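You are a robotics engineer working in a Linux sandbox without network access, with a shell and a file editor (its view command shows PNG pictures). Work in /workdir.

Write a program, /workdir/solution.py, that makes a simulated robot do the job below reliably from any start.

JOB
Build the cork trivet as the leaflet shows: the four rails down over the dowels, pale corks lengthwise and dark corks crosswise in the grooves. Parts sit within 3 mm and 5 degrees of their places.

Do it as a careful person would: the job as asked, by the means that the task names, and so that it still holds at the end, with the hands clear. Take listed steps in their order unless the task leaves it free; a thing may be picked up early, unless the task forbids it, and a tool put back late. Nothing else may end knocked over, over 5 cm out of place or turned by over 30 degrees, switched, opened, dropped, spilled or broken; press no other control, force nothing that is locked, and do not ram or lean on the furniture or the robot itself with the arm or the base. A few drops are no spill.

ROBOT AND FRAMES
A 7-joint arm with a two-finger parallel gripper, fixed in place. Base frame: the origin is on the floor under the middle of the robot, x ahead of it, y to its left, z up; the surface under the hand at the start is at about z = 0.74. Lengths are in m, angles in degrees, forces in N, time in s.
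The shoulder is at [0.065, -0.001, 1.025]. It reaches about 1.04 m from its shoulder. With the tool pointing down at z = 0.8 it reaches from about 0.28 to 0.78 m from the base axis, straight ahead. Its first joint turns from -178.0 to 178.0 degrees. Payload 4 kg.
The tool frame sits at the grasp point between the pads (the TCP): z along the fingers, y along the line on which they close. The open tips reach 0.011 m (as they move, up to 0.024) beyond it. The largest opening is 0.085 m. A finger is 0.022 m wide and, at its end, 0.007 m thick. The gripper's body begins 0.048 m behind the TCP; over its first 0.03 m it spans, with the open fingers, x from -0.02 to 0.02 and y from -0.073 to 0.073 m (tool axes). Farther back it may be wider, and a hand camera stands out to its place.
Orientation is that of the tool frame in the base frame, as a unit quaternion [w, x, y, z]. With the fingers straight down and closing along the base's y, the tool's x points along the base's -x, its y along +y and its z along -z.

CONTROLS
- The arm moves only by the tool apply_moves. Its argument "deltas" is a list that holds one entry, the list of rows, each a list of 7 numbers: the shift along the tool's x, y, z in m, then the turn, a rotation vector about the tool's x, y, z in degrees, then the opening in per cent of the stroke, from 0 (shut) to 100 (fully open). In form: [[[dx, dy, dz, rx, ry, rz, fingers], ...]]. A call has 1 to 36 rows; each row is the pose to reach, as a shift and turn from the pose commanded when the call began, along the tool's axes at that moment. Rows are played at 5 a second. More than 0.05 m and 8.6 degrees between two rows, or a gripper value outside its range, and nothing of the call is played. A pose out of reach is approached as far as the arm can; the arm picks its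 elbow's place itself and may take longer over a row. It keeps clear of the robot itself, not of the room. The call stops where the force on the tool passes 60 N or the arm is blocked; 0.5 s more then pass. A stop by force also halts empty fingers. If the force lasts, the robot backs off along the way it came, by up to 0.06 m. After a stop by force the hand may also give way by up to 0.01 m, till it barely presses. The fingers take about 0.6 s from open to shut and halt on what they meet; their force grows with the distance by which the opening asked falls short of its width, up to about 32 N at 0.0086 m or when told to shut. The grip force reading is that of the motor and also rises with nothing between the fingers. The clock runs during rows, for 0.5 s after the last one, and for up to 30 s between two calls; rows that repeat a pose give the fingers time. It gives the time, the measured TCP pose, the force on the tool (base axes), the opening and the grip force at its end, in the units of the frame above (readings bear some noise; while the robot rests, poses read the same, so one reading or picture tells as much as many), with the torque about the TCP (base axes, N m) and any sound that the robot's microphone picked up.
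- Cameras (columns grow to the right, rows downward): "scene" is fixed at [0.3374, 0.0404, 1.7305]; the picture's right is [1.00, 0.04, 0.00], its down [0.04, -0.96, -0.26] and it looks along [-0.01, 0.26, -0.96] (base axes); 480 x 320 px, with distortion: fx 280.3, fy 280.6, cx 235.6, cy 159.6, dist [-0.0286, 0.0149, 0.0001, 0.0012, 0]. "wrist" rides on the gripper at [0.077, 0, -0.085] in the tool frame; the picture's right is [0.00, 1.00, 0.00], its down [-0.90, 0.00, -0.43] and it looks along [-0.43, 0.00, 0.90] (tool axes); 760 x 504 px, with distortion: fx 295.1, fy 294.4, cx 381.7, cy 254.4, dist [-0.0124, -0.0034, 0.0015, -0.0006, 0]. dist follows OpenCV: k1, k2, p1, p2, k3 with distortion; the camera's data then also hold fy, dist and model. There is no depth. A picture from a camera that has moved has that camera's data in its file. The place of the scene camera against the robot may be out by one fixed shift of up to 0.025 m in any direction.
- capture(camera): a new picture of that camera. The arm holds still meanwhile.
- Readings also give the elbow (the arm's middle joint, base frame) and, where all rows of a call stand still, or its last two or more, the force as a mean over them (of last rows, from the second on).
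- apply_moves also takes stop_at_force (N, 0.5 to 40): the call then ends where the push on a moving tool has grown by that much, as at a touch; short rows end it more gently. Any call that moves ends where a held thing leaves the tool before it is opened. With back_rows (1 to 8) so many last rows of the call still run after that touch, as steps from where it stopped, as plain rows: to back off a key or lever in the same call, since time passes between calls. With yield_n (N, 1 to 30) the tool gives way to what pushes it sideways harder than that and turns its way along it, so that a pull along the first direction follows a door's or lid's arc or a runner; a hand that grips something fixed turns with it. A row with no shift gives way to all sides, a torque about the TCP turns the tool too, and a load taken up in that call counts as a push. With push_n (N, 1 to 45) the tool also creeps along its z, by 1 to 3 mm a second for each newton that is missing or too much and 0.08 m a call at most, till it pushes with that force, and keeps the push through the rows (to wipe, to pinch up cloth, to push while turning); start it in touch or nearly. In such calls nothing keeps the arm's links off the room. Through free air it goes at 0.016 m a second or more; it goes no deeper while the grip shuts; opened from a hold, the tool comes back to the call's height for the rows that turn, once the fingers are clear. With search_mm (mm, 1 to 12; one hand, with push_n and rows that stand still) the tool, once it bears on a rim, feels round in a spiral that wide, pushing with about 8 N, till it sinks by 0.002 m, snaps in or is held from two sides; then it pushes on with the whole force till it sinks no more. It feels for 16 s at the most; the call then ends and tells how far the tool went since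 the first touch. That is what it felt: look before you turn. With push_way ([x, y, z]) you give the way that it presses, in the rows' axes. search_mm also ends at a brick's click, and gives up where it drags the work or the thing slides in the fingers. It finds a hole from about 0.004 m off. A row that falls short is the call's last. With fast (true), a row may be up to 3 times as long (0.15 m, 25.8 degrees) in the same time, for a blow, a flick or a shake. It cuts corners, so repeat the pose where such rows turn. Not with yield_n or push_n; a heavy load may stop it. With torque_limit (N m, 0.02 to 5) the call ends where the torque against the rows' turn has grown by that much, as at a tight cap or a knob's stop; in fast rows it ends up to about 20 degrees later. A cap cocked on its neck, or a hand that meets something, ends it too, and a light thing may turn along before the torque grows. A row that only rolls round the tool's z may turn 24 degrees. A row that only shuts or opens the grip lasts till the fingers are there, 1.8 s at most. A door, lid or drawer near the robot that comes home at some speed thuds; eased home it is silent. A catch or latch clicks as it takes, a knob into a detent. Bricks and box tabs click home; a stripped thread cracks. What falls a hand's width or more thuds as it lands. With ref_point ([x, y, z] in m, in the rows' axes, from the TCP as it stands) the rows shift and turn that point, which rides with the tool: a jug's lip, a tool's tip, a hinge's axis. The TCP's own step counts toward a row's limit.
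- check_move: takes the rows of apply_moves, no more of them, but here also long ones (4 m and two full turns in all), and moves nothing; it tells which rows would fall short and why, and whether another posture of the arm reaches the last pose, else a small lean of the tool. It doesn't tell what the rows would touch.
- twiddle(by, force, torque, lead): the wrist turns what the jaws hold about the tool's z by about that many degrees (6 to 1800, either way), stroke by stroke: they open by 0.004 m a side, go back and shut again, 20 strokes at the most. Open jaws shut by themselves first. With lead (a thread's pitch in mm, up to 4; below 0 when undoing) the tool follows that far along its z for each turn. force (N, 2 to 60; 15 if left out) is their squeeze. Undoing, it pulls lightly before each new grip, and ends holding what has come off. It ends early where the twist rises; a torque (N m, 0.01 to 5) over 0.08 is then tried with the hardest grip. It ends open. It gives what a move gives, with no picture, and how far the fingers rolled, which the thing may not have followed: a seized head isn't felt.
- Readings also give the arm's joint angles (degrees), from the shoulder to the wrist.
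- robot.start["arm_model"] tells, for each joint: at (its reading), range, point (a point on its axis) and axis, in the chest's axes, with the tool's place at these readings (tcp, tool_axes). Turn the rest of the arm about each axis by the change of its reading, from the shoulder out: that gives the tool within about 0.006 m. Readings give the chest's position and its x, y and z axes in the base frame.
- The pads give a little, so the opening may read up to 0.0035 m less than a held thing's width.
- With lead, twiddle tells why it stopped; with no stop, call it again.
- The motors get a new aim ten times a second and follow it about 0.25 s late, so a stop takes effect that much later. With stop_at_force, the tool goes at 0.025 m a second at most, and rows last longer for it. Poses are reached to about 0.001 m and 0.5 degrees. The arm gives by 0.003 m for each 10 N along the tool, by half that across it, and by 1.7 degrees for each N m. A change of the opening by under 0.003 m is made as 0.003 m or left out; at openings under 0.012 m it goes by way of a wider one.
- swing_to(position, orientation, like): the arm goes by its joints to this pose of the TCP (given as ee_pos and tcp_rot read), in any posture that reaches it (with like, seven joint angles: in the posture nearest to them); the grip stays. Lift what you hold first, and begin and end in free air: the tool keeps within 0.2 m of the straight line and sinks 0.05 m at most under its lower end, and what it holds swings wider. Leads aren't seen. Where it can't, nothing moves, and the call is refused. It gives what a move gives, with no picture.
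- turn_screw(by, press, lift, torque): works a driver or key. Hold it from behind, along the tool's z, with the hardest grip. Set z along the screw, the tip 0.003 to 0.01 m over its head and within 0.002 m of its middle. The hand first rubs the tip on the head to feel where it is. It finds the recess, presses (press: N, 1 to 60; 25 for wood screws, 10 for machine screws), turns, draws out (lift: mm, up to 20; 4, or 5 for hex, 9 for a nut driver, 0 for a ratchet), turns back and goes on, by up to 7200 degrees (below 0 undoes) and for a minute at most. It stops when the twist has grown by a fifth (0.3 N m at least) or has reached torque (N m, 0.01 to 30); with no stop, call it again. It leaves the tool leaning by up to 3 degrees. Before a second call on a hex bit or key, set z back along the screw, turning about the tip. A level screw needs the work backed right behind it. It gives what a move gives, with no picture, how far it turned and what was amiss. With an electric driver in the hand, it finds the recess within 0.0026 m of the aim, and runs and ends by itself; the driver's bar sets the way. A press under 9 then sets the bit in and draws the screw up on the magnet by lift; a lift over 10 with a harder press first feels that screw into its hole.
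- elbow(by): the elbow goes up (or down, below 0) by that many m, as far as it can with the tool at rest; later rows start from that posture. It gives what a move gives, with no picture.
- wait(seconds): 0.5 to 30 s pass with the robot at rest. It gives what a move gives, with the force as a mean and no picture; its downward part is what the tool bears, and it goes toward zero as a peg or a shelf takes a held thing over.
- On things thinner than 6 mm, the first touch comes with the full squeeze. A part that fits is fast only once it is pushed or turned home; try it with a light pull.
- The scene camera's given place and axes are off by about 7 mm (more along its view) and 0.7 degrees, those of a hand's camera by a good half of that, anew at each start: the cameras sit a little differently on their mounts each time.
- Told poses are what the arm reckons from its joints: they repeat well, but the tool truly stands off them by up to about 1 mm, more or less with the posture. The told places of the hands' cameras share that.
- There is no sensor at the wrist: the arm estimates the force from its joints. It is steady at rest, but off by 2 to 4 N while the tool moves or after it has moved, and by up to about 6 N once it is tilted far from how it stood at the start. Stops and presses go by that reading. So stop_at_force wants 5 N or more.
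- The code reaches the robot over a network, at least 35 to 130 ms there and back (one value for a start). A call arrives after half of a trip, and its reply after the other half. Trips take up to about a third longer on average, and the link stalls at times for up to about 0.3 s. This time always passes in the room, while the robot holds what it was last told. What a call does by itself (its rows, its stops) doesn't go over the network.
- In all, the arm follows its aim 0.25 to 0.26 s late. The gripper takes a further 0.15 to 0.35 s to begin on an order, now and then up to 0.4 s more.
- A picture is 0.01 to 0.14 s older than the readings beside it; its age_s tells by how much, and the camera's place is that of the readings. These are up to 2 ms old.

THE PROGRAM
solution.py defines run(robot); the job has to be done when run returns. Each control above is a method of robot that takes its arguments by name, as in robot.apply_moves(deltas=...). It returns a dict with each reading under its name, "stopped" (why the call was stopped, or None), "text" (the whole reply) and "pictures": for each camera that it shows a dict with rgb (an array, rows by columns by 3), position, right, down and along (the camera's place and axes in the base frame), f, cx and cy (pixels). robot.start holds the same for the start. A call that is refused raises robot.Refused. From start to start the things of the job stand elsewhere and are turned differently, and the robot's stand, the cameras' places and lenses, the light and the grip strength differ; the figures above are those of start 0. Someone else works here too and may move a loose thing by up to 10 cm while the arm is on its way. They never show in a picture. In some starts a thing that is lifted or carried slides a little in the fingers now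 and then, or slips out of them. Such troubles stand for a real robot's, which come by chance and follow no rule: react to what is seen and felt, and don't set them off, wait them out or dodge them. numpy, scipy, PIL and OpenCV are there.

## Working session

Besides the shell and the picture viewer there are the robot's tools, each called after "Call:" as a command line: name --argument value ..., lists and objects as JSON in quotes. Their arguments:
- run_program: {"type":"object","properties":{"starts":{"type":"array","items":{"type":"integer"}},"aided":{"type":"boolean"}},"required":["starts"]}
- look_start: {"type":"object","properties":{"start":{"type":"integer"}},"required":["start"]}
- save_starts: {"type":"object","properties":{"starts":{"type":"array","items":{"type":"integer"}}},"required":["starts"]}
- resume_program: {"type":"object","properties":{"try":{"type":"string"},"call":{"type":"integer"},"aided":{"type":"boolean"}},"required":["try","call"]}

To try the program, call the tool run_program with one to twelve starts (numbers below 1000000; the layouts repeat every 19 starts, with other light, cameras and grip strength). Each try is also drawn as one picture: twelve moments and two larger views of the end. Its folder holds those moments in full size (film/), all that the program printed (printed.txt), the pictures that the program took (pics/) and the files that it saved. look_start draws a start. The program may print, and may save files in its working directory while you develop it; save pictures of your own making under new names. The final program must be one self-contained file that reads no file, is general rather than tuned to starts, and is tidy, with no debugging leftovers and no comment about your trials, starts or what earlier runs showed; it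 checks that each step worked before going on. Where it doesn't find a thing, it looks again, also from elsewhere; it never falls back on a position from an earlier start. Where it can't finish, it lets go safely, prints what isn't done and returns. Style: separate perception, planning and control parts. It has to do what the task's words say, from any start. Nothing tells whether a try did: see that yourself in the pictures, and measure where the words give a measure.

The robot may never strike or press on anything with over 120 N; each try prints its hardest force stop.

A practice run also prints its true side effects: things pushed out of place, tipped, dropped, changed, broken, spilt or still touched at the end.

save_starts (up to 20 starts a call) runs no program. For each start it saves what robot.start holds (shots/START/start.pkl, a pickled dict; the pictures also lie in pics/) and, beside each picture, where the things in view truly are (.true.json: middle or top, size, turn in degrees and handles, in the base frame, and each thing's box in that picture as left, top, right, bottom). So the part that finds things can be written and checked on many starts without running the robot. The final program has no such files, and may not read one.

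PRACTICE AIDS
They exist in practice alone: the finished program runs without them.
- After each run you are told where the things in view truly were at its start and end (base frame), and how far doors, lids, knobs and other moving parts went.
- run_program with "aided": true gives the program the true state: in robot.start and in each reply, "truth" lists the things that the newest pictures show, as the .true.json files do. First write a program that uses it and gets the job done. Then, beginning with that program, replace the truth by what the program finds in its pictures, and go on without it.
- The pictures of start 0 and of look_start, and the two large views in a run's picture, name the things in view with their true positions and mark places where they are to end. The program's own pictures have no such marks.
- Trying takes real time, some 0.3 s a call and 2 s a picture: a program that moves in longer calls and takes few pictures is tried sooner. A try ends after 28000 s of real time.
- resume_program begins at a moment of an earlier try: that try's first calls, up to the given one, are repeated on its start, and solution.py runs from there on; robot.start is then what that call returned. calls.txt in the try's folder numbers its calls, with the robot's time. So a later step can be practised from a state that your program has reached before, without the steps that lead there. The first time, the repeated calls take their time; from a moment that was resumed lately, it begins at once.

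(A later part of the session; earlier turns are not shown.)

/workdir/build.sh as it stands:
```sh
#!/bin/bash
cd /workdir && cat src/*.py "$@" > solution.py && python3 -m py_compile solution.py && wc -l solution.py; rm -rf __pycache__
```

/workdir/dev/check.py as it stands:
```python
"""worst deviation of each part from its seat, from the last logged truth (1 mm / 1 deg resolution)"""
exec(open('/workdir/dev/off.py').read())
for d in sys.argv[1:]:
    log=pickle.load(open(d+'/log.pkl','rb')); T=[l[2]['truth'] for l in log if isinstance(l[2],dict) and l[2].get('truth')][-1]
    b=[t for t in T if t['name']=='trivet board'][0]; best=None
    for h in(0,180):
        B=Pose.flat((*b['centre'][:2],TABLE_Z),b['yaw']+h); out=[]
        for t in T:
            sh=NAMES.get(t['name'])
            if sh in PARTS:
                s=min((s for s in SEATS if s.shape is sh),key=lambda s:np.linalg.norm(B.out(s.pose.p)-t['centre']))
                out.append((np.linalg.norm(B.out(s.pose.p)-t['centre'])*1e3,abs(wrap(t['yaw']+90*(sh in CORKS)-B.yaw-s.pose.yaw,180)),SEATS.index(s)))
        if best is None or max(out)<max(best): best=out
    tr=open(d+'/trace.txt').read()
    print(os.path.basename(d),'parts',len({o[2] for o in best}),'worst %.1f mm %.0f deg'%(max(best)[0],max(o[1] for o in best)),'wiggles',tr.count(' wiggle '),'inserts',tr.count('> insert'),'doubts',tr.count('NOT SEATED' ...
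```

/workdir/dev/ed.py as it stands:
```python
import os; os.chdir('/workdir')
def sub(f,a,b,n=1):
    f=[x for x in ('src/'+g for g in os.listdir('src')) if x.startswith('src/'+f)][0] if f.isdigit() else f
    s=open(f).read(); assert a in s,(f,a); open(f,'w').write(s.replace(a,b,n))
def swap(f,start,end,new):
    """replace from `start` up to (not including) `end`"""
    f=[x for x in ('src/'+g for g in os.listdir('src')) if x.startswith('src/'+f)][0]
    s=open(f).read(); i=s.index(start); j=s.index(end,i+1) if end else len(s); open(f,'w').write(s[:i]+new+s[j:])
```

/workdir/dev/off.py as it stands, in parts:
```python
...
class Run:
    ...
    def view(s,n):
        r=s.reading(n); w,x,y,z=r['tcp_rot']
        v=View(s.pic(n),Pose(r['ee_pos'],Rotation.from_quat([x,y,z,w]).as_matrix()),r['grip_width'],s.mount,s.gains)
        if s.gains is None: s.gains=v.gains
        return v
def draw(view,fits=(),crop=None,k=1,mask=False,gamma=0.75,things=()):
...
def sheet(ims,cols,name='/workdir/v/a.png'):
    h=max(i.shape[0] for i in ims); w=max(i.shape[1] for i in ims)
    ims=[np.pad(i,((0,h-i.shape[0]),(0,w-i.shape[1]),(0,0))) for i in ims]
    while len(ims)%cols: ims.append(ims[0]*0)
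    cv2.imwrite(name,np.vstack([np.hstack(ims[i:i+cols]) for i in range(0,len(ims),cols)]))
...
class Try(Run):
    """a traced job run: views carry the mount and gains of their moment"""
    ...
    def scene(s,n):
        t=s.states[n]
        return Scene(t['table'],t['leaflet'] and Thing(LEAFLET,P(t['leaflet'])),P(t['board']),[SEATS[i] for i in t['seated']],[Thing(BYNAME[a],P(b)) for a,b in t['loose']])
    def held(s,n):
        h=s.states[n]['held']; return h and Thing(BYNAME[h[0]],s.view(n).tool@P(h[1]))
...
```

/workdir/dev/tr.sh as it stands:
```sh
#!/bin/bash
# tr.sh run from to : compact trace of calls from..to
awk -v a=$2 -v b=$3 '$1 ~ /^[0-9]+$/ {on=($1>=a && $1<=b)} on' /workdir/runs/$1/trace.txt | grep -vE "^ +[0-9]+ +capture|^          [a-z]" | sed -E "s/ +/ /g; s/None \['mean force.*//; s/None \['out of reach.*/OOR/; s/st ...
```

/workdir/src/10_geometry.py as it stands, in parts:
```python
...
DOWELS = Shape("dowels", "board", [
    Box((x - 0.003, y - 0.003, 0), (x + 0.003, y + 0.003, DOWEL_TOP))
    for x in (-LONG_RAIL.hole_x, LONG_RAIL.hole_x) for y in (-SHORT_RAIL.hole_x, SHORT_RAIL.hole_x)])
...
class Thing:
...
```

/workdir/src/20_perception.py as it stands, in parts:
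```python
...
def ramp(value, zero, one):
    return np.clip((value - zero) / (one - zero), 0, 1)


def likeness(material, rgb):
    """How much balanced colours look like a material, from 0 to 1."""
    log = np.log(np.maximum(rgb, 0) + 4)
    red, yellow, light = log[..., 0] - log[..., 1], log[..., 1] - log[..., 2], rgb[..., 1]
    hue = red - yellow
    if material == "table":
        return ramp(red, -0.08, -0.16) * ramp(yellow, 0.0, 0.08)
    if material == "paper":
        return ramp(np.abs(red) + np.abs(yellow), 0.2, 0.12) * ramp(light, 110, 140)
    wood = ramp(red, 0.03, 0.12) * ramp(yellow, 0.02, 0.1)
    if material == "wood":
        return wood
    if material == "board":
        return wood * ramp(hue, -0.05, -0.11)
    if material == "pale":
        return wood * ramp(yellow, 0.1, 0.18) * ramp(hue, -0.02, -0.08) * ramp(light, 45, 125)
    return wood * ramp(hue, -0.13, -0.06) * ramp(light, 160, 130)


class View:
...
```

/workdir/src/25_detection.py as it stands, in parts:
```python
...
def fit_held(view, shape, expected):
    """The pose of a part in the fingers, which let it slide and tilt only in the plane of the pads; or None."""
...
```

```bash
cd /workdir && cat > /tmp/e.py <<'E'
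exec(open('/workdir/dev/ed.py').read())
sub('20','''    wood = ramp(red, 0.03, 0.12) * ramp(yellow, 0.02, 0.1)
''','''    if material == "pale":
        burnt = 0.13 * ramp(light, 145, 180)     # highlights lose their red at the top of the picture's range
        return ramp(red + burnt, 0.01, 0.09) * ramp(yellow, 0.1, 0.18) * ramp(hue, -0.02, -0.08) * ramp(light, 45, 125)
    wood = ramp(red, 0.03, 0.12) * ramp(yellow, 0.02, 0.1)
''')
sub('20','''    if material == "pale":
        return wood * ramp(yellow, 0.1, 0.18) * ramp(hue, -0.02, -0.08) * ramp(light, 45, 125)
''','')
E
python /tmp/e.py; python dev/t23.py | tail -18; ./build.sh dev/hooks.py
```

```text
(2, 'pale') [  0.12   0.2   -0.08 153.02 196.89   0.8    0.91   0.88   0.87]
(10, 'pale') [ -0.02   0.03  -0.05 130.54 151.55   0.6    0.95   0.98   0.97]
(10, 'pale') [  0.1    0.21  -0.12 155.02 186.73   0.82   0.95   0.98   0.97]
(10, 'pale') [  0.04   0.14  -0.1  159.71 185.49   0.8    0.95   0.98   0.97]
(12, 'pale') [ -0.45  -0.52   0.06  71.47 124.32   0.     0.93   0.96   0.99]
(14, 'pale') [  0.06   0.15  -0.08 167.74 181.76   0.8    1.03   1.     0.98]
(103, 'rail') [  0.22   0.31  -0.09  71.59 118.96   0.58   0.77   0.8    0.76]
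(105, 'pale') [  0.1    0.18  -0.08 160.88 204.18   0.81   0.91   0.94   0.95]
(113, 'rail') [ 0.22  0.28 -0.07 52.44 82.83  0.85  0.78  0.82  0.82]
(122, 'rail') [  0.23   0.31  -0.08  71.93 118.23   0.67   0.78   0.79   0.77]
(135, 'pale') [  0.14   0.2   -0.07 188.76 215.52   0.78   1.08   1.06   1.06]
(136, 'pale') [  0.11   0.17  -0.06 143.62 160.88   0.74   1.04   0.96   0.93]
(145, 'pale') [  0.1    0.15  -0.05 165.32 182.24   0.77   1.06   1.09   1.14]
(158, 'pale') [ -0.01   0.01  -0.02 127.83 138.6    0.55   1.03   1.05   1.07]
(158, 'pale') [  0.02   0.03  -0.01 130.84 144.35   0.57   1.03   1.05   1.07]
(158, 'pale') [  0.05   0.07  -0.02 134.52 151.7    0.64   1.03   1.05   1.07]
(158, 'pale') [  0.08   0.12  -0.04 151.52 168.03   0.73   1.03   1.05   1.07]
(158, 'pale') [  0.09   0.15  -0.06 146.41 165.85   0.73   1.03   1.05   1.07]
1821 solution.py
```

Call:
run_program --starts '[157,122,103,143]' --aided true

```text
start 157: the program ran to its end; ended at 529 s after 321 calls; force stops 0; side effects: none; picture: runs/030_start157/film.png
truly, at the start (base frame, m): trivet board middle [0.427, 0.325, 0.752], turned 43.0 degrees; pale trivet cork middle [0.068, 0.53, 0.756], turned 54.0 degrees; pale trivet cork middle [0.099, 0.578, 0.756], turned 57.0 degrees; pale trivet cork middle [0.13, 0.626, 0.756], turned 60.0 degrees; pale trivet cork middle [0.14, 0.484, 0.756], turned 54.0 degrees; pale trivet cork middle [0.171, 0.532, 0.756], turned 57.0 degrees; pale trivet cork middle [0.202, 0.579, 0.756], turned 60.0 degrees; dark trivet cork middle [0.562, 0.161, 0.756], turned 128.0 degrees; dark trivet cork middle [0.599, 0.118, 0.756], turned 131.0 degrees; dark trivet cork middle [0.637, 0.075, 0.756], turned 134.0 degrees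; dark trivet cork middle [0.626, 0.217, 0.756], turned 128.0 degrees; dark trivet cork middle [0.664, 0.173, 0.756], turned 131.0 degrees; dark trivet cork middle [0.701, 0.13, 0.756], turned 134.0 degrees; long frame rail middle [0.302, 0.434, 0.748], turned -167.0 degrees; long frame rail middle [0.393, 0.116, 0.748], turned 129.0 degrees; short frame rail middle [0.25, 0.691, 0.748], turned 134.0 degrees
truly, at the end (base frame, m): trivet board middle [0.427, 0.324, 0.752], turned 42.0 degrees; pale trivet cork middle [0.418, 0.335, 0.76], turned 132.0 degrees; pale trivet cork middle [0.396, 0.277, 0.76], turned -48.0 degrees; pale trivet cork middle [0.4, 0.355, 0.76], turned 132.0 degrees; pale trivet cork middle [0.497, 0.332, 0.76], turned -48.0 degrees; pale trivet cork middle [0.478, 0.352, 0.76], turned -48.0 degrees; pale trivet cork middle [0.415, 0.257, 0.76], turned -48.0 degrees; dark trivet cork middle [0.461, 0.391, 0.76], turned -138.0 degrees; dark trivet cork middle [0.44, 0.372, 0.76], turned 42.0 degrees; dark trivet cork middle [0.456, 0.313, 0.76], turned -138.0 degrees; dark trivet cork middle [0.358, 0.297, 0.76], turned 42.0 degrees; dark trivet cork middle [0.378, 0.316, 0.76], turned 42.0 degrees; dark trivet cork middle [0.436, 0.294, 0.76], turned -137.0 degrees; long frame rail middle [0.472, 0.275, 0.756], turned -138.0 degrees; long frame rail middle [0.383, 0.373, 0.756], turned -138.0 degrees; short frame rail middle [0.497, 0.387, 0.756], turned -48.0 degrees
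The trivet is built.

start 122: the program ran to its end; ended at 774 s after 397 calls; force stops 0; side effects: none; picture: runs/030_start122/film.png
truly, at the start (base frame, m): trivet board middle [0.425, 0.433, 0.752], turned -132.0 degrees; pale trivet cork middle [0.138, 0.685, 0.756], turned 22.0 degrees; pale trivet cork middle [0.19, 0.709, 0.756], turned 25.0 degrees; pale trivet cork middle [0.242, 0.733, 0.756], turned 28.0 degrees; pale trivet cork middle [0.173, 0.608, 0.756], turned 22.0 degrees; pale trivet cork middle [0.225, 0.632, 0.756], turned 25.0 degrees; pale trivet cork middle [0.277, 0.655, 0.756], turned 28.0 degrees; dark trivet cork middle [0.534, 0.151, 0.756], turned 110.0 degrees; dark trivet cork middle [0.557, 0.099, 0.756], turned 113.0 degrees; dark trivet cork middle [0.579, 0.046, 0.756], turned 116.0 degrees; dark trivet cork middle [0.612, 0.185, 0.756], turned 110.0 degrees; dark trivet cork middle [0.635, 0.132, 0.756], turned 113.0 degrees; dark trivet cork middle [0.657, 0.08, 0.756], turned 116.0 degrees; long frame rail middle [0.078, 0.518, 0.748], turned 118.0 degrees; long frame rail middle [0.359, 0.228, 0.748], turned -20.0 degrees; short frame rail middle [0.331, 0.549, 0.748], turned -124.0 degrees
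truly, at the end (base frame, m): trivet board middle [0.422, 0.444, 0.752], turned -136.0 degrees; pale trivet cork middle [0.434, 0.513, 0.76], turned 134.0 degrees; pale trivet cork middle [0.354, 0.437, 0.76], turned -46.0 degrees; pale trivet cork middle [0.373, 0.417, 0.76], turned -46.0 degrees; pale trivet cork middle [0.453, 0.494, 0.76], turned 134.0 degrees; pale trivet cork middle [0.432, 0.435, 0.76], turned 134.0 degrees; pale trivet cork middle [0.451, 0.414, 0.76], turned 133.0 degrees; dark trivet cork middle [0.413, 0.473, 0.76], turned -136.0 degrees; dark trivet cork middle [0.492, 0.473, 0.76], turned -136.0 degrees; dark trivet cork middle [0.411, 0.395, 0.76], turned -136.0 degrees; dark trivet cork middle [0.393, 0.454, 0.76], turned 44.0 degrees; dark trivet cork middle [0.471, 0.453, 0.76], turned 44.0 degrees; dark trivet cork middle [0.391, 0.376, 0.76], turned 44.0 degrees; long frame rail middle [0.468, 0.397, 0.756], turned 44.0 degrees; long frame rail middle [0.377, 0.492, 0.756], turned 44.0 degrees; short frame rail middle [0.355, 0.38, 0.756], turned -46.0 degrees
Trouble: the fingers did not close on the long rail as planned.
Trouble: the long rail does not go into its seat.
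The trivet is built.

start 103: the program ran to its end; ended at 600 s after 332 calls; force stops 0; side effects: none; picture: runs/030_start103/film.png
truly, at the start (base frame, m): trivet board middle [0.425, 0.433, 0.752], turned -132.0 degrees; pale trivet cork middle [0.138, 0.685, 0.756], turned 22.0 degrees; pale trivet cork middle [0.19, 0.709, 0.756], turned 25.0 degrees; pale trivet cork middle [0.242, 0.733, 0.756], turned 28.0 degrees; pale trivet cork middle [0.173, 0.608, 0.756], turned 22.0 degrees; pale trivet cork middle [0.225, 0.632, 0.756], turned 25.0 degrees; pale trivet cork middle [0.277, 0.655, 0.756], turned 28.0 degrees; dark trivet cork middle [0.534, 0.151, 0.756], turned 110.0 degrees; dark trivet cork middle [0.557, 0.099, 0.756], turned 113.0 degrees; dark trivet cork middle [0.579, 0.046, 0.756], turned 116.0 degrees; dark trivet cork middle [0.612, 0.185, 0.756], turned 110.0 degrees; dark trivet cork middle [0.635, 0.132, 0.756], turned 113.0 degrees; dark trivet cork middle [0.657, 0.08, 0.756], turned 116.0 degrees; long frame rail middle [0.078, 0.518, 0.748], turned 118.0 degrees; long frame rail middle [0.359, 0.228, 0.748], turned -20.0 degrees; short frame rail middle [0.331, 0.549, 0.748], turned -124.0 degrees
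truly, at the end (base frame, m): trivet board middle [0.423, 0.433, 0.752], turned -132.0 degrees; pale trivet cork middle [0.43, 0.502, 0.76], turned 138.0 degrees; pale trivet cork middle [0.355, 0.42, 0.76], turned -42.0 degrees; pale trivet cork middle [0.376, 0.402, 0.76], turned -42.0 degrees; pale trivet cork middle [0.45, 0.484, 0.76], turned 138.0 degrees; pale trivet cork middle [0.434, 0.425, 0.76], turned 138.0 degrees; pale trivet cork middle [0.455, 0.406, 0.76], turned -42.0 degrees; dark trivet cork middle [0.412, 0.462, 0.76], turned -132.0 degrees; dark trivet cork middle [0.49, 0.467, 0.76], turned -132.0 degrees; dark trivet cork middle [0.416, 0.384, 0.76], turned -132.0 degrees; dark trivet cork middle [0.393, 0.442, 0.76], turned -132.0 degrees; dark trivet cork middle [0.471, 0.446, 0.76], turned -132.0 degrees; dark trivet cork middle [0.397, 0.363, 0.76], turned -132.0 degrees; long frame rail middle [0.472, 0.389, 0.756], turned 48.0 degrees; long frame rail middle [0.374, 0.477, 0.756], turned 48.0 degrees; short frame rail middle [0.361, 0.364, 0.756], turned -42.0 degrees
The trivet is built.

start 143: the program ran to its end; ended at 607 s after 363 calls; force stops 0; side effects: none; picture: runs/030_start143/film.png
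truly, at the start (base frame, m): trivet board middle [0.497, -0.116, 0.752], turned -89.0 degrees; pale trivet cork middle [0.392, 0.251, 0.756], turned -3.0 degrees; pale trivet cork middle [0.449, 0.25, 0.756], turned 0.0 degrees; pale trivet cork middle [0.506, 0.25, 0.756], turned 3.0 degrees; pale trivet cork middle [0.392, 0.166, 0.756], turned -3.0 degrees; pale trivet cork middle [0.449, 0.165, 0.756], turned 0.0 degrees; pale trivet cork middle [0.506, 0.165, 0.756], turned 3.0 degrees; dark trivet cork middle [0.387, -0.388, 0.756], turned 102.0 degrees; dark trivet cork middle [0.402, -0.443, 0.756], turned 105.0 degrees; dark trivet cork middle [0.417, -0.498, 0.756], turned 108.0 degrees; dark trivet cork middle [0.47, -0.366, 0.756], turned 102.0 degrees; dark trivet cork middle [0.484, -0.421, 0.756], turned 105.0 degrees; dark trivet cork middle [0.499, -0.476, 0.756], turned 108.0 degrees; long frame rail middle [0.266, -0.122, 0.748], turned -98.0 degrees; long frame rail middle [0.366, -0.12, 0.748], turned -85.0 degrees; short frame rail middle [0.464, 0.05, 0.748], turned -157.0 degrees
truly, at the end (base frame, m): trivet board middle [0.495, -0.115, 0.752], turned -89.0 degrees; pale trivet cork middle [0.481, -0.06, 0.76], turned 1.0 degrees; pale trivet cork middle [0.509, -0.115, 0.76], turned 1.0 degrees; pale trivet cork middle [0.453, -0.061, 0.76], turned 1.0 degrees; pale trivet cork middle [0.537, -0.115, 0.76], turned 1.0 degrees; pale trivet cork middle [0.482, -0.172, 0.76], turned 1.0 degrees; pale trivet cork middle [0.454, -0.172, 0.76], turned 1.0 degrees; dark trivet cork middle [0.523, -0.073, 0.76], turned -89.0 degrees; dark trivet cork middle [0.469, -0.129, 0.76], turned 91.0 degrees; dark trivet cork middle [0.524, -0.157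, 0.76], turned 91.0 degrees; dark trivet cork middle [0.523, -0.046, 0.76], turned 91.0 degrees; dark trivet cork middle [0.469, -0.102, 0.76], turned 91.0 degrees; dark trivet cork middle [0.525, -0.185, 0.76], turned 91.0 degrees; long frame rail middle [0.43, -0.117, 0.756], turned -89.0 degrees; long frame rail middle [0.561, -0.114, 0.756], turned -89.0 degrees; short frame rail middle [0.497, -0.209, 0.756], turned -179.0 degrees
Trouble: the short rail does not go into its seat.
The trivet is built.
```

```bash
cd /workdir; python dev/check.py runs/030*; grep -nE "!!|calibrate " runs/030_start122/trace.txt | cut -c1-200; dev/tr.sh 030_start122 34 125 | grep -v "fit_part" | grep -vE "> (settle|plan_of)" | head -150
```

```text
030_start103 parts 15 worst 1.5 mm 0 deg wiggles 1 inserts 17 doubts 0 side 1
030_start122 parts 15 worst 1.7 mm 1 deg wiggles 2 inserts 20 doubts 0 side 2
030_start143 parts 15 worst 2.0 mm 0 deg wiggles 2 inserts 20 doubts 0 side 2
030_start157 parts 15 worst 2.1 mm 1 deg wiggles 0 inserts 16 doubts 0 side 0
30:  21    calibrate ([0.06, 0.02, -2.8, -0.62, -0.31, -0.05], [0.4226, 0.4378, 0.74], -131.86, np.float64(0.17211247747917763)) (0.03s)
35:  24    calibrate ([-2.47, 5.3, -1.99, -0.56, -0.42, 0.07], [0.4255, 0.4328, 0.74], -132.03, np.float64(0.19343298416752414)) (0.05s)
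40:  27    calibrate ([-2.92, 3.83, -3.03, -0.69, -0.26, -0.25], [0.4248, 0.4333, 0.7402], -131.67, np.float64(0.284993963650219)) (0.08s)
45:  30    calibrate ([-3.32, 4.97, -2.37, -0.46, -0.29, -0.16], [0.4245, 0.4329, 0.7397], -131.76, np.float64(0.4368832036063329)) (0.09s)
50:  33    calibrate ([-2.89, 5.01, -2.98, -0.46, -0.33, -0.28], [0.4246, 0.433, 0.7403], -131.68, np.float64(0.4401513616553942)) (0.12s)
55:  36    calibrate ([-2.9, 5.05, -3.18, -0.48, -0.33, -0.29], [0.4246, 0.433, 0.7406], -131.66, np.float64(0.43646412190702444)) (0.15s)
101:  46    !! pick the fingers did not close on the long rail as planned
102:  46   !! fetch the fingers did not close on the long rail as planned
284: 115   !! assemble the long rail does not go into its seat
 34 mv 9 t=57 [0.3719,0.4947,0.8251] j [81,59,29,60,-2,74,-112] g 0.0853 F [-0.4,0.9,0.1]
 35 find_board 0.98/0.95 [0.05,0.06,0.43,0.14,-0.11,-0.01] 
 36 elbow t=59 [0.373,0.4942,0.8253] j [78,59,22,60,4,74,-116] g 0.0853 F [-0.8,0.6,0.3] OOR
 36 calibrate ([-2.9,5.05,-3.18,-0.48,-0.33,-0.29],[0.4246,0.433,0.7406],-131.66,float64(0.43646412190702444)) 
 36 > find_furniture
 36 find_leaflet leaflet [0.544,0.604,0.74] -44 up[0.0,-0.34,0.94] 
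 36 find_parts 
 36 > inspect
 36 > view_board
 37 mv 22 t=78 [0.4467,0.4491,0.8451] j [40,52,-24,67,25,68,44] g 0.0853 F [0.5,-0.9,-1.3]
 38 mv 8 t=81 [0.4678,0.3942,0.8624] j [19,52,-40,72,21,65,83] g 0.0853 F [0.3,0.3,0.4]
 39 fit_board 1.00/0.95 [0.25,0.17,0.64,-0.03,-0.01,0.03] 
 40 elbow t=82 [0.4678,0.3943,0.8628] j [27,48,-22,73,5,63,94] g 0.0853 F [1.3,1.0,0.1] OOR
 40 > fetch
 40 choose_part long rail [0.3582,0.2284,0.7479] 160 up[0.0,0.0,1.0] 
 40 plan_grasp ([0.3659,0.2257,0.7729],'lean',[-0.0,0.0,0.0],'tw -56',0.034,True_,float64(0.0)) 
 41 mv 24 t=88 [0.3654,0.226,0.8522] j [55,26,26,116,-18,41,-38] g 0.0346 F [-1.0,-0.8,0.1]
 41 > sight_part
 42 fit_level 0.99/0.95 long rail [0.3592,0.2285,0.748] 160 up[-0.0,-0.0,1.0] 
 42 > pick
 42 plan_grasp ([0.3669,0.2258,0.773],'lean',[0.0,-0.0,0.0],'tw -56',0.034,True_,float64(0.0)) 
 43 mv 3 t=89 [0.3673,0.2253,0.8027] j [52,33,22,118,-21,33,-35] g 0.0346 F [-1.2,0.3,0.7]
 44 mv 8 t=92 [0.3672,0.2259,0.7734] j [50,36,19,119,-24,28,-32] g 0.0346 F [1.3,0.0,0.9]
 44 feel left 0.0004 
 45 mv 1 t=93 [0.3672,0.2258,0.7733] j [50,36,19,119,-24,28,-32] g 0.0 F [1.3,0.1,0.7] 
 46 mv 1 t=94 [0.3672,0.2258,0.7734] j [50,36,19,119,-24,28,-32] g 0.0338 F [1.4,0.0,0.8] 
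 46 !! pick the fingers did not close on the long rail as planned
 46 !! fetch the fingers did not close on the long rail as planned
 47 mv 4 t=96 [0.3672,0.2254,0.8202] j [53,30,23,118,-20,35,-36] g 0.0338 F [-0.6,-0.3,-0.7]
 47 > take_stock
 47 > sweep
 48 mv 22 t=101 [0.2611,0.4329,0.9867] j [50,29,-18,80,3,74,73] g 0.0853 F [-1.2,0.0,0.5]
 49 mv 9 t=103 [0.1182,0.5601,1.102] j [68,41,-29,41,7,101,91] g 0.0853 F [-0.3,-0.1,-0.7]
 51 mv 9 t=106 [0.3908,0.4545,1.1016] j [39,40,-24,42,4,101,93] g 0.0853 F [-0.3,-0.4,0.0]
 53 mv 9 t=109 [0.5738,0.2289,1.1011] j [12,39,-16,43,-2,100,95] g 0.0853 F [1.0,0.2,0.3]
 55 mv 9 t=111 [0.6188,-0.0588,1.1022] j [-16,39,-11,42,-4,101,97] g 0.0853 F [2.1,-1.2,0.1]
 57 mv 9 t=114 [0.5148,-0.33,1.1007] j [-44,39,-5,42,-9,101,99] g 0.0853 F [0.6,0.5,0.3]
 59 mv 9 t=117 [0.2901,-0.5133,1.1026] j [-71,38,4,42,-14,102,101] g 0.0853 F [0.2,0.3,0.4]
 61 mv 9 t=120 [-0.0,-0.5595,1.1026] j [-99,38,10,42,-18,102,103] g 0.0853 F [-0.8,0.4,-0.3]
 62 > find_furniture
 62 find_leaflet leaflet [0.54,0.608,0.74] -46 up[0.0,-0.34,0.94] 
 62 find_parts 
 62 > inspect
 62 > view_board
 63 mv 36 t=142 [0.4652,0.392,0.8605] j [25,48,-24,75,7,61,90] g 0.0853 F [-0.7,-1.0,-0.5]
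 64 fit_board 1.00/0.95 [-0.74,-0.01,1.15,-0.04,-0.0,2.59] 
 64 > side_view
 65 mv 11 t=145 [0.4233,0.4294,0.8933] j [51,48,-1,61,4,80,23] g 0.0853 F [-0.6,-0.8,0.3]
 66 find_strays pale cork 
 66 > fetch
 66 choose_part long rail [0.3399,0.2953,0.7476] 159 up[-0.0,0.0,1.0] 
 66 plan_grasp ([0.3475,0.2924,0.7726],'lean',[-0.0,-0.0,0.0],'tw -66',0.034,True_,float64(0.0)) 
 67 mv 15 t=158 [0.3474,0.292,0.8526] j [61,29,22,110,-15,44,-51] g 0.0346 F [0.5,1.2,0.4]
 67 > sight_part
 68 fit_level 0.99/1.00 long rail [0.3413,0.2957,0.7479] 160 up[-0.0,-0.0,1.0] 
 68 > pick
 68 plan_grasp ([0.349,0.2928,0.7728],'lean',[0.0,-0.0,0.0],'tw -66',0.034,True_,float64(0.0)) 
 69 mv 3 t=160 [0.35,0.2928,0.803] j [58,35,19,112,-18,36,-48] g 0.0346 F [-0.7,0.2,0.1]
 70 mv 8 t=162 [0.3486,0.2931,0.7733] j [56,38,16,114,-20,30,-46] g 0.0346 F [-0.1,-0.2,-0.2]
 70 feel left 0.0005 
 71 mv 1 t=163 [0.3485,0.293,0.7734] j [56,38,16,114,-20,30,-46] g 0.0158 F [-0.2,-0.2,-0.3] 
 72 fit_held ('long rail',[0.17,-0.15,0.24,0.02,-0.13,0.04]) 
 73 mv 3 t=165 [0.3483,0.2929,0.8036] j [58,34,18,113,-18,35,-48] g 0.0158 F [-0.9,0.0,-1.0]
 73 > assemble
 73 > insert
 74 mv 16 t=169 [0.3646,0.4978,0.8075] j [60,50,2,74,-2,56,-9] g 0.0158 F [-1.6,-0.9,-0.8]
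 75 fit_held ('long rail',[0.01,0.2,-0.1,-0.12,0.33,-0.07]) 
 75 fit_board 0.99/1.00 [-0.76,-0.34,0.23,0.14,0.04,-0.02] 
 76 mv 2 t=170 [0.3809,0.4825,0.8076] j [58,50,2,75,-2,56,-6] g 0.0158 F [-0.4,-1.6,-1.3]
 77 mv 6 t=172 [0.3814,0.4836,0.7834] j [57,52,2,75,-2,54,-6] g 0.0158 F [-0.7,-1.1,-0.9]
 77 feel left -0.0001 
 78 fit_held ('long rail',[-0.4,-0.3,-0.17,-0.06,-0.15,-0.01]) 
 78 fit_board 0.94/1.00 [-0.3,0.07,0.37,0.11,0.03,-0.07] 
 78 on_dowels (True_,[-0.28,-0.26,2.25,-0.21,-0.43,0.17]) 
 79 mv 1 t=173 [0.3814,0.4836,0.7835] j [57,52,2,75,-2,54,-6] g 0.0227 F [-1.0,-1.1,-1.1] 
 80 mv 3 t=175 [0.3814,0.4842,0.8082] j [57,50,2,74,-2,56,-6] g 0.0227 F [-1.0,-1.2,-1.1]
 80 > press_home
 81 mv 1 t=176 [0.3813,0.4842,0.8082] j [57,50,2,74,-2,56,-6] g 0.0 F [-0.7,-0.9,-1.0] 
 82 mv 7 t=178 [0.376,0.477,0.7878] j [57,50,2,78,-2,52,-7] g 0.0 F [0.4,-0.8,0.0] TOUCH7
 82 feel left 0.0071 
 83 mv 2 t=179 [0.3762,0.4774,0.8004] j [57,49,2,77,-2,53,-7] g 0.0 F [0.3,-0.4,-0.9]
 83 > inspect
 83 > view_board
 84 mv 17 t=184 [0.4686,0.3941,0.8609] j [23,50,-30,72,12,64,89] g 0.0853 F [-0.3,0.3,-1.3]
 85 fit_board 0.93/0.91 [0.23,0.19,0.76,0.01,0.03,0.05] 
 86 elbow t=185 [0.4682,0.3945,0.8608] j [33,46,-9,73,-5,63,101] g 0.0853 F [-0.6,0.0,-1.8] OOR
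 86 > fetch
 86 choose_part long rail [0.0771,0.5172,0.7485] 118 up[-0.0,0.0,1.0] 
 86 plan_grasp ([0.0732,0.5244,0.7735],'lean',[-0.0,0.0,0.0],'tw 29',0.034,True_,float64(0.0)) 
 87 mv 12 t=189 [0.073,0.5234,0.854] j [90,40,3,86,-2,54,31] g 0.0346 F [-0.7,-0.5,-0.3]
 87 > sight_part
 88 fit_level 0.99/0.95 long rail [0.0778,0.5174,0.7478] 118 up[0.0,0.0,1.0] 
 88 > pick
 88 plan_grasp ([0.074,0.5246,0.7727],'lean',[0.0,0.0,-0.0],'tw 29',0.034,True_,float64(0.0)) 
 89 mv 3 t=190 [0.0742,0.5253,0.8029] j [89,44,2,88,-2,48,32] g 0.0346 F [0.3,0.6,-0.7]
 90 mv 8 t=192 [0.0743,0.5247,0.7724] j [90,47,3,89,-3,44,31] g 0.0346 F [-0.8,1.3,0.4]
 90 feel left -0.0003 
 91 mv 1 t=194 [0.0742,0.5247,0.7726] j [90,47,3,89,-3,44,31] g 0.0158 F [-0.7,1.0,0.2] 
 92 fit_held ('long rail',[-0.22,-0.39,0.54,0.09,0.21,-0.09]) 
 93 mv 3 t=195 [0.0744,0.5247,0.803] j [90,44,3,88,-2,48,31] g 0.0158 F [0.1,-0.4,-0.6]
 93 > assemble
 93 > insert
 94 mv 27 t=201 [0.4953,0.3788,0.8071] j [51,50,19,76,-18,56,20] g 0.0158 F [0.3,-1.1,0.0]
 95 fit_held ('long rail',[0.56,-0.27,-0.04,0.08,-0.23,-0.0]) 
 95 fit_board 0.99/0.96 [0.21,0.13,0.33,0.13,0.05,-0.02] 
 96 mv 2 t=202 [0.4786,0.3959,0.8064] j [53,50,19,76,-17,57,17] g 0.0158 F [0.5,-0.1,-1.1]
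 97 mv 6 t=204 [0.4787,0.3953,0.7839] j [53,52,18,77,-18,54,18] g 0.0158 F [0.0,0.1,-1.0]
 97 feel left -0.0001 
 98 fit_held ('long rail',[0.57,0.57,7.96,-0.12,4.99,-0.48]) 
 98 fit_board 0.93/1.00 [-0.09,-0.06,0.33,0.13,0.08,-0.03] 
 98 on_dowels (False_,[-0.37,-0.78,10.91,-8.02,0.0,179.33]) 
 99 mv 3 t=206 [0.4791,0.3951,0.8093] j [53,50,19,76,-17,57,17] g 0.0158 F [-0.8,-0.1,-1.3]
 99 > insert
 100 mv 5 t=208 [0.4941,0.3781,0.8012] j [50,48,17,83,-18,47,22] g 0.0158 F [-0.1,1.1,-1.5]
 101 fit_held ('long rail',[0.37,0.39,-0.29,0.03,-0.04,-0.02]) 
 101 fit_board 0.98/0.96 [-0.06,-0.19,0.25,0.15,0.12,0.08] 
 102 mv 2 t=209 [0.4787,0.3935,0.8004] j [53,48,18,83,-19,47,20] g 0.0158 F [-0.7,-1.0,-0.6]
 103 mv 4 t=211 [0.4771,0.3925,0.7903] j [53,48,18,84,-19,46,20] g 0.0158 F [-0.6,-1.2,0.0] TOUCH4
 103 feel left 0.0059 
 104 mv 25 t=216 [0.4805,0.395,0.7906] j [53,49,17,84,-19,46,20] g 0.0158 F [0.6,-1.5,7.0]
 104 wiggle left 0.0062 
 105 mv 3 t=218 [0.4779,0.3934,0.8097] j [53,47,18,83,-18,48,20] g 0.0158 F [0.4,-1.2,-0.8]
 105 > insert
 106 mv 4 t=219 [0.4946,0.3786,0.8018] j [50,48,17,83,-18,47,22] g 0.0158 F [-0.3,0.1,-0.4]
 107 fit_held ('long rail',[-0.23,-0.38,-0.27,0.05,0.64,0.11]) 
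 107 fit_board 0.14/0.13 [1.27,-1.04,0.01,0.0,0.01,0.75] 
 107 > view_board
 108 mv 16 t=223 [0.4687,0.3945,0.8616] j [32,47,-11,73,-3,63,100] g 0.0158 F [-0.7,-0.7,-0.3]
 109 fit_board 0.21/0.25 [-1.21,-0.5,0.09,0.0,-0.01,1.71] 
 109 find_board 0.88/0.90 [-4.38,-4.9,0.79,0.04,0.02,-2.27] 
 109 > insert
 110 mv 16 t=227 [0.4911,0.3826,0.8018] j [51,47,17,84,-19,46,19] g 0.0158 F [-0.9,0.4,-0.2]
 111 fit_held ('long rail',[0.2,0.3,-0.26,0.06,0.03,0.06]) 
 111 fit_board 0.95/0.94 [-0.13,-0.1,0.18,0.14,0.08,0.02] 
 112 mv 2 t=229 [0.476,0.3976,0.801] j [54,48,18,84,-18,46,17] g 0.0158 F [-1.3,-0.6,-0.2]
 113 mv 4 t=230 [0.475,0.3981,0.7906] j [53,48,17,85,-19,44,17] g 0.0158 F [-2.4,-0.5,0.6] TOUCH4
 113 feel left 0.0061 
 114 mv 25 t=236 [0.4765,0.3985,0.7904] j [53,48,17,85,-19,44,17] g 0.0158 F [-1.7,-0.6,8.9]
 114 wiggle left 0.0059 
 115 mv 3 t=237 [0.4758,0.3974,0.8092] j [53,46,17,84,-18,46,16] g 0.0158 F [-0.4,0.2,-0.6]
 115 !! assemble the long rail does not go into its seat
 116 mv 2 t=238 [0.4755,0.398,0.8203] j [53,46,17,84,-17,48,16] g 0.0158 F [-0.9,1.3,-1.2]
 116 > set_down
 116 plan_rest ([0.4839,0.3033,0.7665],'lean',[4.0,-4.0,0.0],'tw 11') 
 117 mv 8 t=241 [0.4844,0.3033,0.7962] j [45,43,16,96,-19,39,27] g 0.0158 F [1.1,1.1,0.2]
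 118 mv 8 t=243 [0.484,0.3028,0.7731] j [44,45,14,97,-20,35,28] g 0.0158 F [-0.5,-0.3,-0.2] TOUCH8
 118 feel left 0.0066 
 119 mv 1 t=244 [0.4842,0.3036,0.7729] j [44,45,14,97,-20,35,28] g 0.0227 F [-0.7,-0.2,-0.7] 
 120 mv 4 t=246 [0.4811,0.3016,0.803] j [45,41,15,97,-18,39,26] g 0.0227 F [-0.7,-0.6,-0.2]
 120 > take_stock
```

```bash
cd /workdir && cat > dev/t20.py <<'E'
exec(open('/workdir/dev/off.py').read())
R=Try('030_start122')
ims=[]
for n in (95,98,101,111):
    v=R.view(n); nxt=[c for c in R.caps if c>n][0]
    h=R.states[nxt]['held'] or R.states[n]['held']; held=R.held(n); p=fit_held(v,held.shape,held.pose)
    ims.append(draw(v,things=[Thing(held.shape,p),Thing(DOWELS,R.scene(n).board)],crop=(250,0,260,504),k=1.5))
sheet(ims,4)
for n in range(92,116):
    r=R.log[n][2]
    T=[t for t in r.get('truth',[]) if t['name']=='long frame rail' and t['centre'][0]>.42]+[t for t in r.get('truth',[]) if t['name']=='trivet board']
    print(n,R.log[n][0],[(t['centre'],t['yaw'],t.get('tilt'),t['foot_top_z']) for t in T])
E
python dev/t20.py
```

```text
92 capture [([0.425, 0.433, 0.752], -132.0, 0, [0.74, 0.764])]
93 apply_moves [([0.425, 0.433, 0.752], -132.0, 0, [0.74, 0.764])]
94 apply_moves [([0.491, 0.373, 0.781], 48.0, 1, [0.771, 0.791]), ([0.425, 0.433, 0.752], -132.0, 0, [0.74, 0.764])]
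95 capture [([0.491, 0.373, 0.781], 48.0, 1, [0.771, 0.791]), ([0.425, 0.433, 0.752], -132.0, 0, [0.74, 0.764])]
96 apply_moves [([0.474, 0.39, 0.78], 48.0, 1, [0.771, 0.79]), ([0.425, 0.433, 0.752], -132.0, 0, [0.74, 0.764])]
97 apply_moves [([0.474, 0.389, 0.758], 48.0, 1, [0.749, 0.767]), ([0.425, 0.433, 0.752], -132.0, 0, [0.74, 0.764])]
98 capture [([0.474, 0.389, 0.758], 48.0, 1, [0.749, 0.767]), ([0.425, 0.433, 0.752], -132.0, 0, [0.74, 0.764])]
99 apply_moves [([0.475, 0.389, 0.783], 48.0, 1, [0.774, 0.792]), ([0.425, 0.433, 0.752], -132.0, 0, [0.74, 0.764])]
100 apply_moves [([0.491, 0.374, 0.775], 49.0, 6, [0.757, 0.792]), ([0.425, 0.433, 0.752], -132.0, 0, [0.74, 0.764])]
101 capture [([0.491, 0.374, 0.775], 49.0, 6, [0.757, 0.793]), ([0.425, 0.433, 0.752], -132.0, 0, [0.74, 0.764])]
102 apply_moves [([0.476, 0.389, 0.774], 49.0, 6, [0.756, 0.791]), ([0.422, 0.437, 0.752], -134.0, 0, [0.74, 0.764])]
103 apply_moves [([0.474, 0.388, 0.764], 49.0, 5, [0.748, 0.78]), ([0.422, 0.438, 0.752], -134.0, 0, [0.74, 0.764])]
104 apply_moves [([0.477, 0.391, 0.764], 49.0, 5, [0.748, 0.781]), ([0.425, 0.44, 0.752], -134.0, 0, [0.74, 0.764])]
105 apply_moves [([0.475, 0.389, 0.783], 49.0, 5, [0.767, 0.8]), ([0.424, 0.44, 0.752], -134.0, 0, [0.74, 0.764])]
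106 apply_moves [([0.491, 0.374, 0.776], 49.0, 5, [0.759, 0.792]), ([0.424, 0.44, 0.752], -134.0, 0, [0.74, 0.764])]
107 capture [([0.491, 0.374, 0.776], 49.0, 5, [0.76, 0.792]), ([0.424, 0.44, 0.752], -134.0, 0, [0.74, 0.764])]
108 apply_moves [([0.471, 0.393, 0.835], 138.0, 11, [0.807, 0.862]), ([0.424, 0.44, 0.752], -134.0, 0, [0.74, 0.764])]
109 capture [([0.471, 0.393, 0.835], 138.0, 11, [0.807, 0.862]), ([0.424, 0.44, 0.752], -134.0, 0, [0.74, 0.764])]
110 apply_moves [([0.488, 0.379, 0.776], 46.0, 5, [0.758, 0.793]), ([0.424, 0.44, 0.752], -134.0, 0, [0.74, 0.764])]
111 capture [([0.488, 0.379, 0.776], 46.0, 5, [0.758, 0.793]), ([0.424, 0.44, 0.752], -134.0, 0, [0.74, 0.764])]
112 apply_moves [([0.473, 0.393, 0.775], 47.0, 5, [0.758, 0.791]), ([0.421, 0.443, 0.752], -136.0, 0, [0.74, 0.764])]
113 apply_moves [([0.472, 0.394, 0.764], 46.0, 5, [0.748, 0.781]), ([0.421, 0.444, 0.752], -137.0, 0, [0.74, 0.764])]
114 apply_moves [([0.473, 0.394, 0.764], 46.0, 5, [0.748, 0.781]), ([0.421, 0.445, 0.752], -137.0, 0, [0.74, 0.764])]
115 apply_moves [([0.473, 0.393, 0.783], 46.0, 5, [0.767, 0.799]), ([0.421, 0.445, 0.752], -137.0, 0, [0.74, 0.764])]
```

View /workdir/v/a.png

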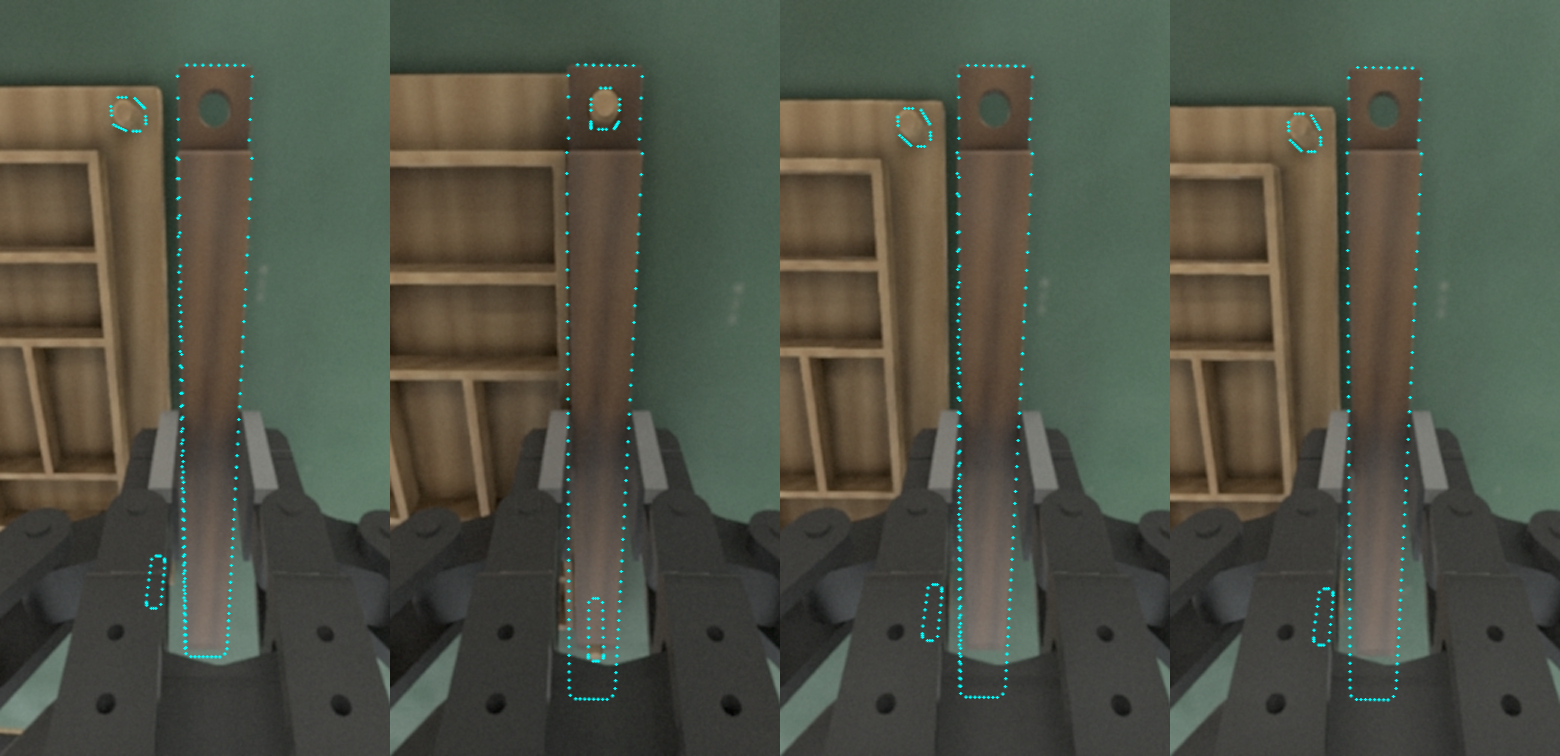

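```bash
cd /workdir && dev/tr.sh 030_start122 98 98; grep -nE "!!" runs/030_start143/trace.txt; dev/tr.sh 030_start143 88 125 | grep -v fit_part | head -70
```

```text
 98 fit_part long rail 0.68/0.64 [-0.67,-0.18,0.21,-0.04,-2.62,0.22] 
 98 fit_part long rail 0.78/0.79 [-0.58,0.25,4.03,-0.05,0.21,-0.1] 
 98 fit_part long rail 0.73/0.64 [-0.85,-0.23,-0.11,0.01,4.3,0.32] 
 98 fit_part long rail 0.58/0.79 [-0.34,0.22,4.15,-0.03,-5.37,-0.29] 
 98 fit_part long rail 0.72/0.64 [-1.01,-0.25,-0.38,0.03,11.66,0.35] 
 98 fit_part long rail 0.73/0.14 [-6.76,0.41,4.61,-0.02,-13.68,-0.23] 
 98 fit_part long rail 0.70/0.21 [0.53,0.18,3.34,0.01,-0.92,0.04] 
 98 fit_part long rail 0.67/0.14 [0.61,-0.23,-0.55,0.03,3.46,0.4] 
 98 fit_part long rail 0.65/0.57 [-5.03,0.28,3.95,0.02,-7.72,-0.03] 
 98 fit_part long rail 0.53/0.57 [-4.6,-0.36,0.69,0.01,8.33,0.34] 
 98 fit_part long rail 0.40/0.57 [-1.19,0.64,0.79,-0.0,-2.6,0.47] 
 98 fit_part long rail 0.62/0.25 [-1.61,0.23,4.09,-0.01,-0.12,-0.05] 
 98 fit_part long rail 0.55/0.25 [-1.7,-0.18,0.51,-0.0,4.16,0.33] 
 98 fit_part long rail 0.63/0.25 [-2.08,0.26,4.44,-0.02,-7.12,-0.1] 
 98 fit_part long rail 0.58/0.25 [-1.75,-0.19,0.39,0.02,11.44,0.35] 
 98 fit_part long rail 0.85/0.86 [-13.18,0.57,4.5,-0.05,-11.01,-0.5] 
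 98 fit_held ('long rail',[0.57,0.57,7.96,-0.12,4.99,-0.48]) 
 98 fit_board 0.93/1.00 [-0.09,-0.06,0.33,0.13,0.08,-0.03] 
 98 on_dowels (False_,[-0.37,-0.78,10.91,-8.02,0.0,179.33]) 
263: 111   !! assemble the short rail does not go into its seat
 88 fit_held ('short rail',[0.49,-0.31,0.09,0.01,-0.16,-0.09]) 
 88 fit_board 0.90/0.93 [0.07,-0.08,-0.39,0.03,0.19,-0.09] 
 89 mv 2 t=161 [0.494,-0.2099,0.8076] j [-33,40,-11,97,10,43,18] g 0.016 F [-0.4,-1.0,0.4]
 90 mv 6 t=163 [0.4944,-0.2091,0.7936] j [-32,42,-10,97,10,42,18] g 0.016 F [-0.3,-2.2,2.0] TOUCH6
 90 feel left 0.0097 
 91 mv 3 t=164 [0.4932,-0.2096,0.8194] j [-33,40,-11,96,10,46,18] g 0.016 F [-1.5,0.7,0.1]
 91 > insert
 92 mv 4 t=166 [0.4945,-0.2314,0.8087] j [-35,41,-11,95,10,45,21] g 0.016 F [-1.1,0.2,-0.2]
 93 fit_held ('short rail',[-0.29,-0.09,-0.07,0.0,1.86,-0.01]) 
 93 fit_board 0.90/0.93 [-0.24,-0.12,-0.55,0.05,0.18,-0.01] 
 94 mv 2 t=167 [0.4932,-0.2103,0.8064] j [-34,40,-11,99,10,40,19] g 0.016 F [-1.2,-0.2,-0.2]
 95 mv 6 t=169 [0.4932,-0.2099,0.7889] j [-33,42,-10,100,10,38,18] g 0.016 F [-0.6,0.3,1.8] TOUCH6
 95 feel left 0.0046 
 96 mv 25 t=174 [0.4921,-0.2091,0.7857] j [-34,42,-11,101,10,36,19] g 0.016 F [-1.2,-1.4,4.0]
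 96 wiggle left 0.0014 
 97 fit_held ('short rail',[-0.39,0.19,-0.18,-0.0,4.08,0.01]) 
 97 fit_board 0.93/0.78 [-0.29,-0.87,0.54,-0.03,-0.11,0.3] 
 97 on_dowels (False_,[-0.56,0.5,4.87,-0.14,3.15,0.15]) 
 98 mv 3 t=176 [0.4923,-0.2094,0.8095] j [-34,39,-11,100,10,40,19] g 0.016 F [-0.9,-0.4,-0.2]
 98 > insert
 99 mv 6 t=177 [0.492,-0.2317,0.8084] j [-38,39,-12,101,9,36,24] g 0.016 F [-0.4,0.5,0.6]
 100 fit_held ('short rail',[-0.13,-0.13,0.15,0.09,0.94,0.09]) 
 100 fit_board 0.92/0.85 [-0.9,-1.16,-0.39,0.03,0.18,-0.4] 
 101 mv 2 t=178 [0.4892,-0.2086,0.8059] j [-36,38,-12,105,8,32,21] g 0.016 F [-1.1,-0.8,0.0]
 102 mv 6 t=180 [0.4896,-0.2083,0.7862] j [-36,40,-11,106,9,29,21] g 0.016 F [-0.1,-0.5,3.5]
 102 feel left 0.0015 
 103 mv 25 t=186 [0.4894,-0.2091,0.7855] j [-36,40,-11,106,9,29,21] g 0.016 F [0.5,0.7,4.4]
 103 wiggle left 0.0008 
 104 fit_held ('short rail',[0.08,-0.28,0.17,0.1,0.86,-0.16]) 
 104 fit_board 0.91/0.91 [0.39,0.03,-0.34,-0.04,0.18,0.03] 
 104 on_dowels (False_,[0.15,-0.41,5.51,0.18,0.93,-0.23]) 
 105 mv 3 t=187 [0.4892,-0.2091,0.8081] j [-37,37,-12,105,8,32,21] g 0.016 F [-1.0,0.1,0.2]
 105 > insert
 106 mv 4 t=189 [0.4886,-0.2304,0.8075] j [-39,38,-13,104,8,33,24] g 0.016 F [-0.4,0.5,0.2]
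 107 fit_held ('short rail',[0.19,0.34,-0.02,0.08,0.44,0.03]) 
 107 fit_board 0.91/0.92 [-0.19,-0.35,-0.32,0.01,0.11,-0.19] 
 108 mv 2 t=190 [0.4875,-0.2087,0.8061] j [-37,37,-12,107,8,30,22] g 0.016 F [-0.2,0.2,0.0]
 109 mv 5 t=191 [0.4882,-0.2084,0.7864] j [-36,39,-12,107,8,27,22] g 0.016 F [2.5,-0.5,2.7]
 109 feel left 0.0011 
 110 fit_held ('short rail',[-0.22,-0.32,0.19,0.09,0.34,-0.17]) 
 110 fit_board 0.94/0.81 [0.06,-0.41,-0.43,-0.03,0.17,0.02] 
 110 on_dowels (False_,[0.5,0.13,6.76,0.1,0.46,0.03]) 
 111 mv 3 t=193 [0.4884,-0.2086,0.8103] j [-37,37,-12,106,8,30,22] g 0.016 F [-1.4,-0.7,0.2]
 111 !! assemble the short rail does not go into its seat
 112 mv 2 t=194 [0.4884,-0.2082,0.8201] j [-37,36,-13,106,7,32,22] g 0.016 F [-0.4,0.3,-1.0]
 112 > set_down
 112 plan_rest ([0.5925,-0.295,0.7716],'lean',[-4.0,-7.0,0.0],'tw -0') 
 113 mv 10 t=198 [0.5917,-0.2962,0.8008] j [-29,49,0,79,1,44,-1] g 0.016 F [-1.0,0.5,-0.2]
 114 mv 8 t=200 [0.5929,-0.2953,0.7712] j [-29,52,0,80,1,40,-1] g 0.016 F [-0.3,-0.1,0.1]
 114 feel left -0.0004 
 115 mv 1 t=201 [0.593,-0.2954,0.7716] j [-29,52,0,80,1,40,-1] g 0.0228 F [-0.3,-0.1,0.3] 
 116 mv 4 t=202 [0.589,-0.2931,0.802] j [-29,48,0,80,1,43,-1] g 0.0228 F [0.1,-0.2,-0.6]
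 116 > take_stock
 116 > sweep
 117 mv 21 t=207 [0.0006,-0.5608,1.0977] j [-108,40,-16,42,-2,100,96] g 0.0852 F [0.3,-1.0,-0.6]
 119 mv 9 t=210 [0.2899,-0.5156,1.1003] j [-80,41,-22,41,3,102,93] g 0.0852 F [-1.3,-1.4,0.2]
 121 mv 9 t=212 [0.515,-0.3302,1.1009] j [-52,40,-27,42,6,100,92] g 0.0852 F [0.0,-0.9,0.7]
 123 mv 9 t=215 [0.619,-0.0573,1.1019] j [-24,42,-34,41,11,102,90] g 0.0852 F [0.1,-2.7,0.6]
 125 mv 9 t=217 [0.5743,0.2289,1.1011] j [5,42,-38,41,14,102,88] g 0.0852 F [-0.5,-1.3,1.0]
```

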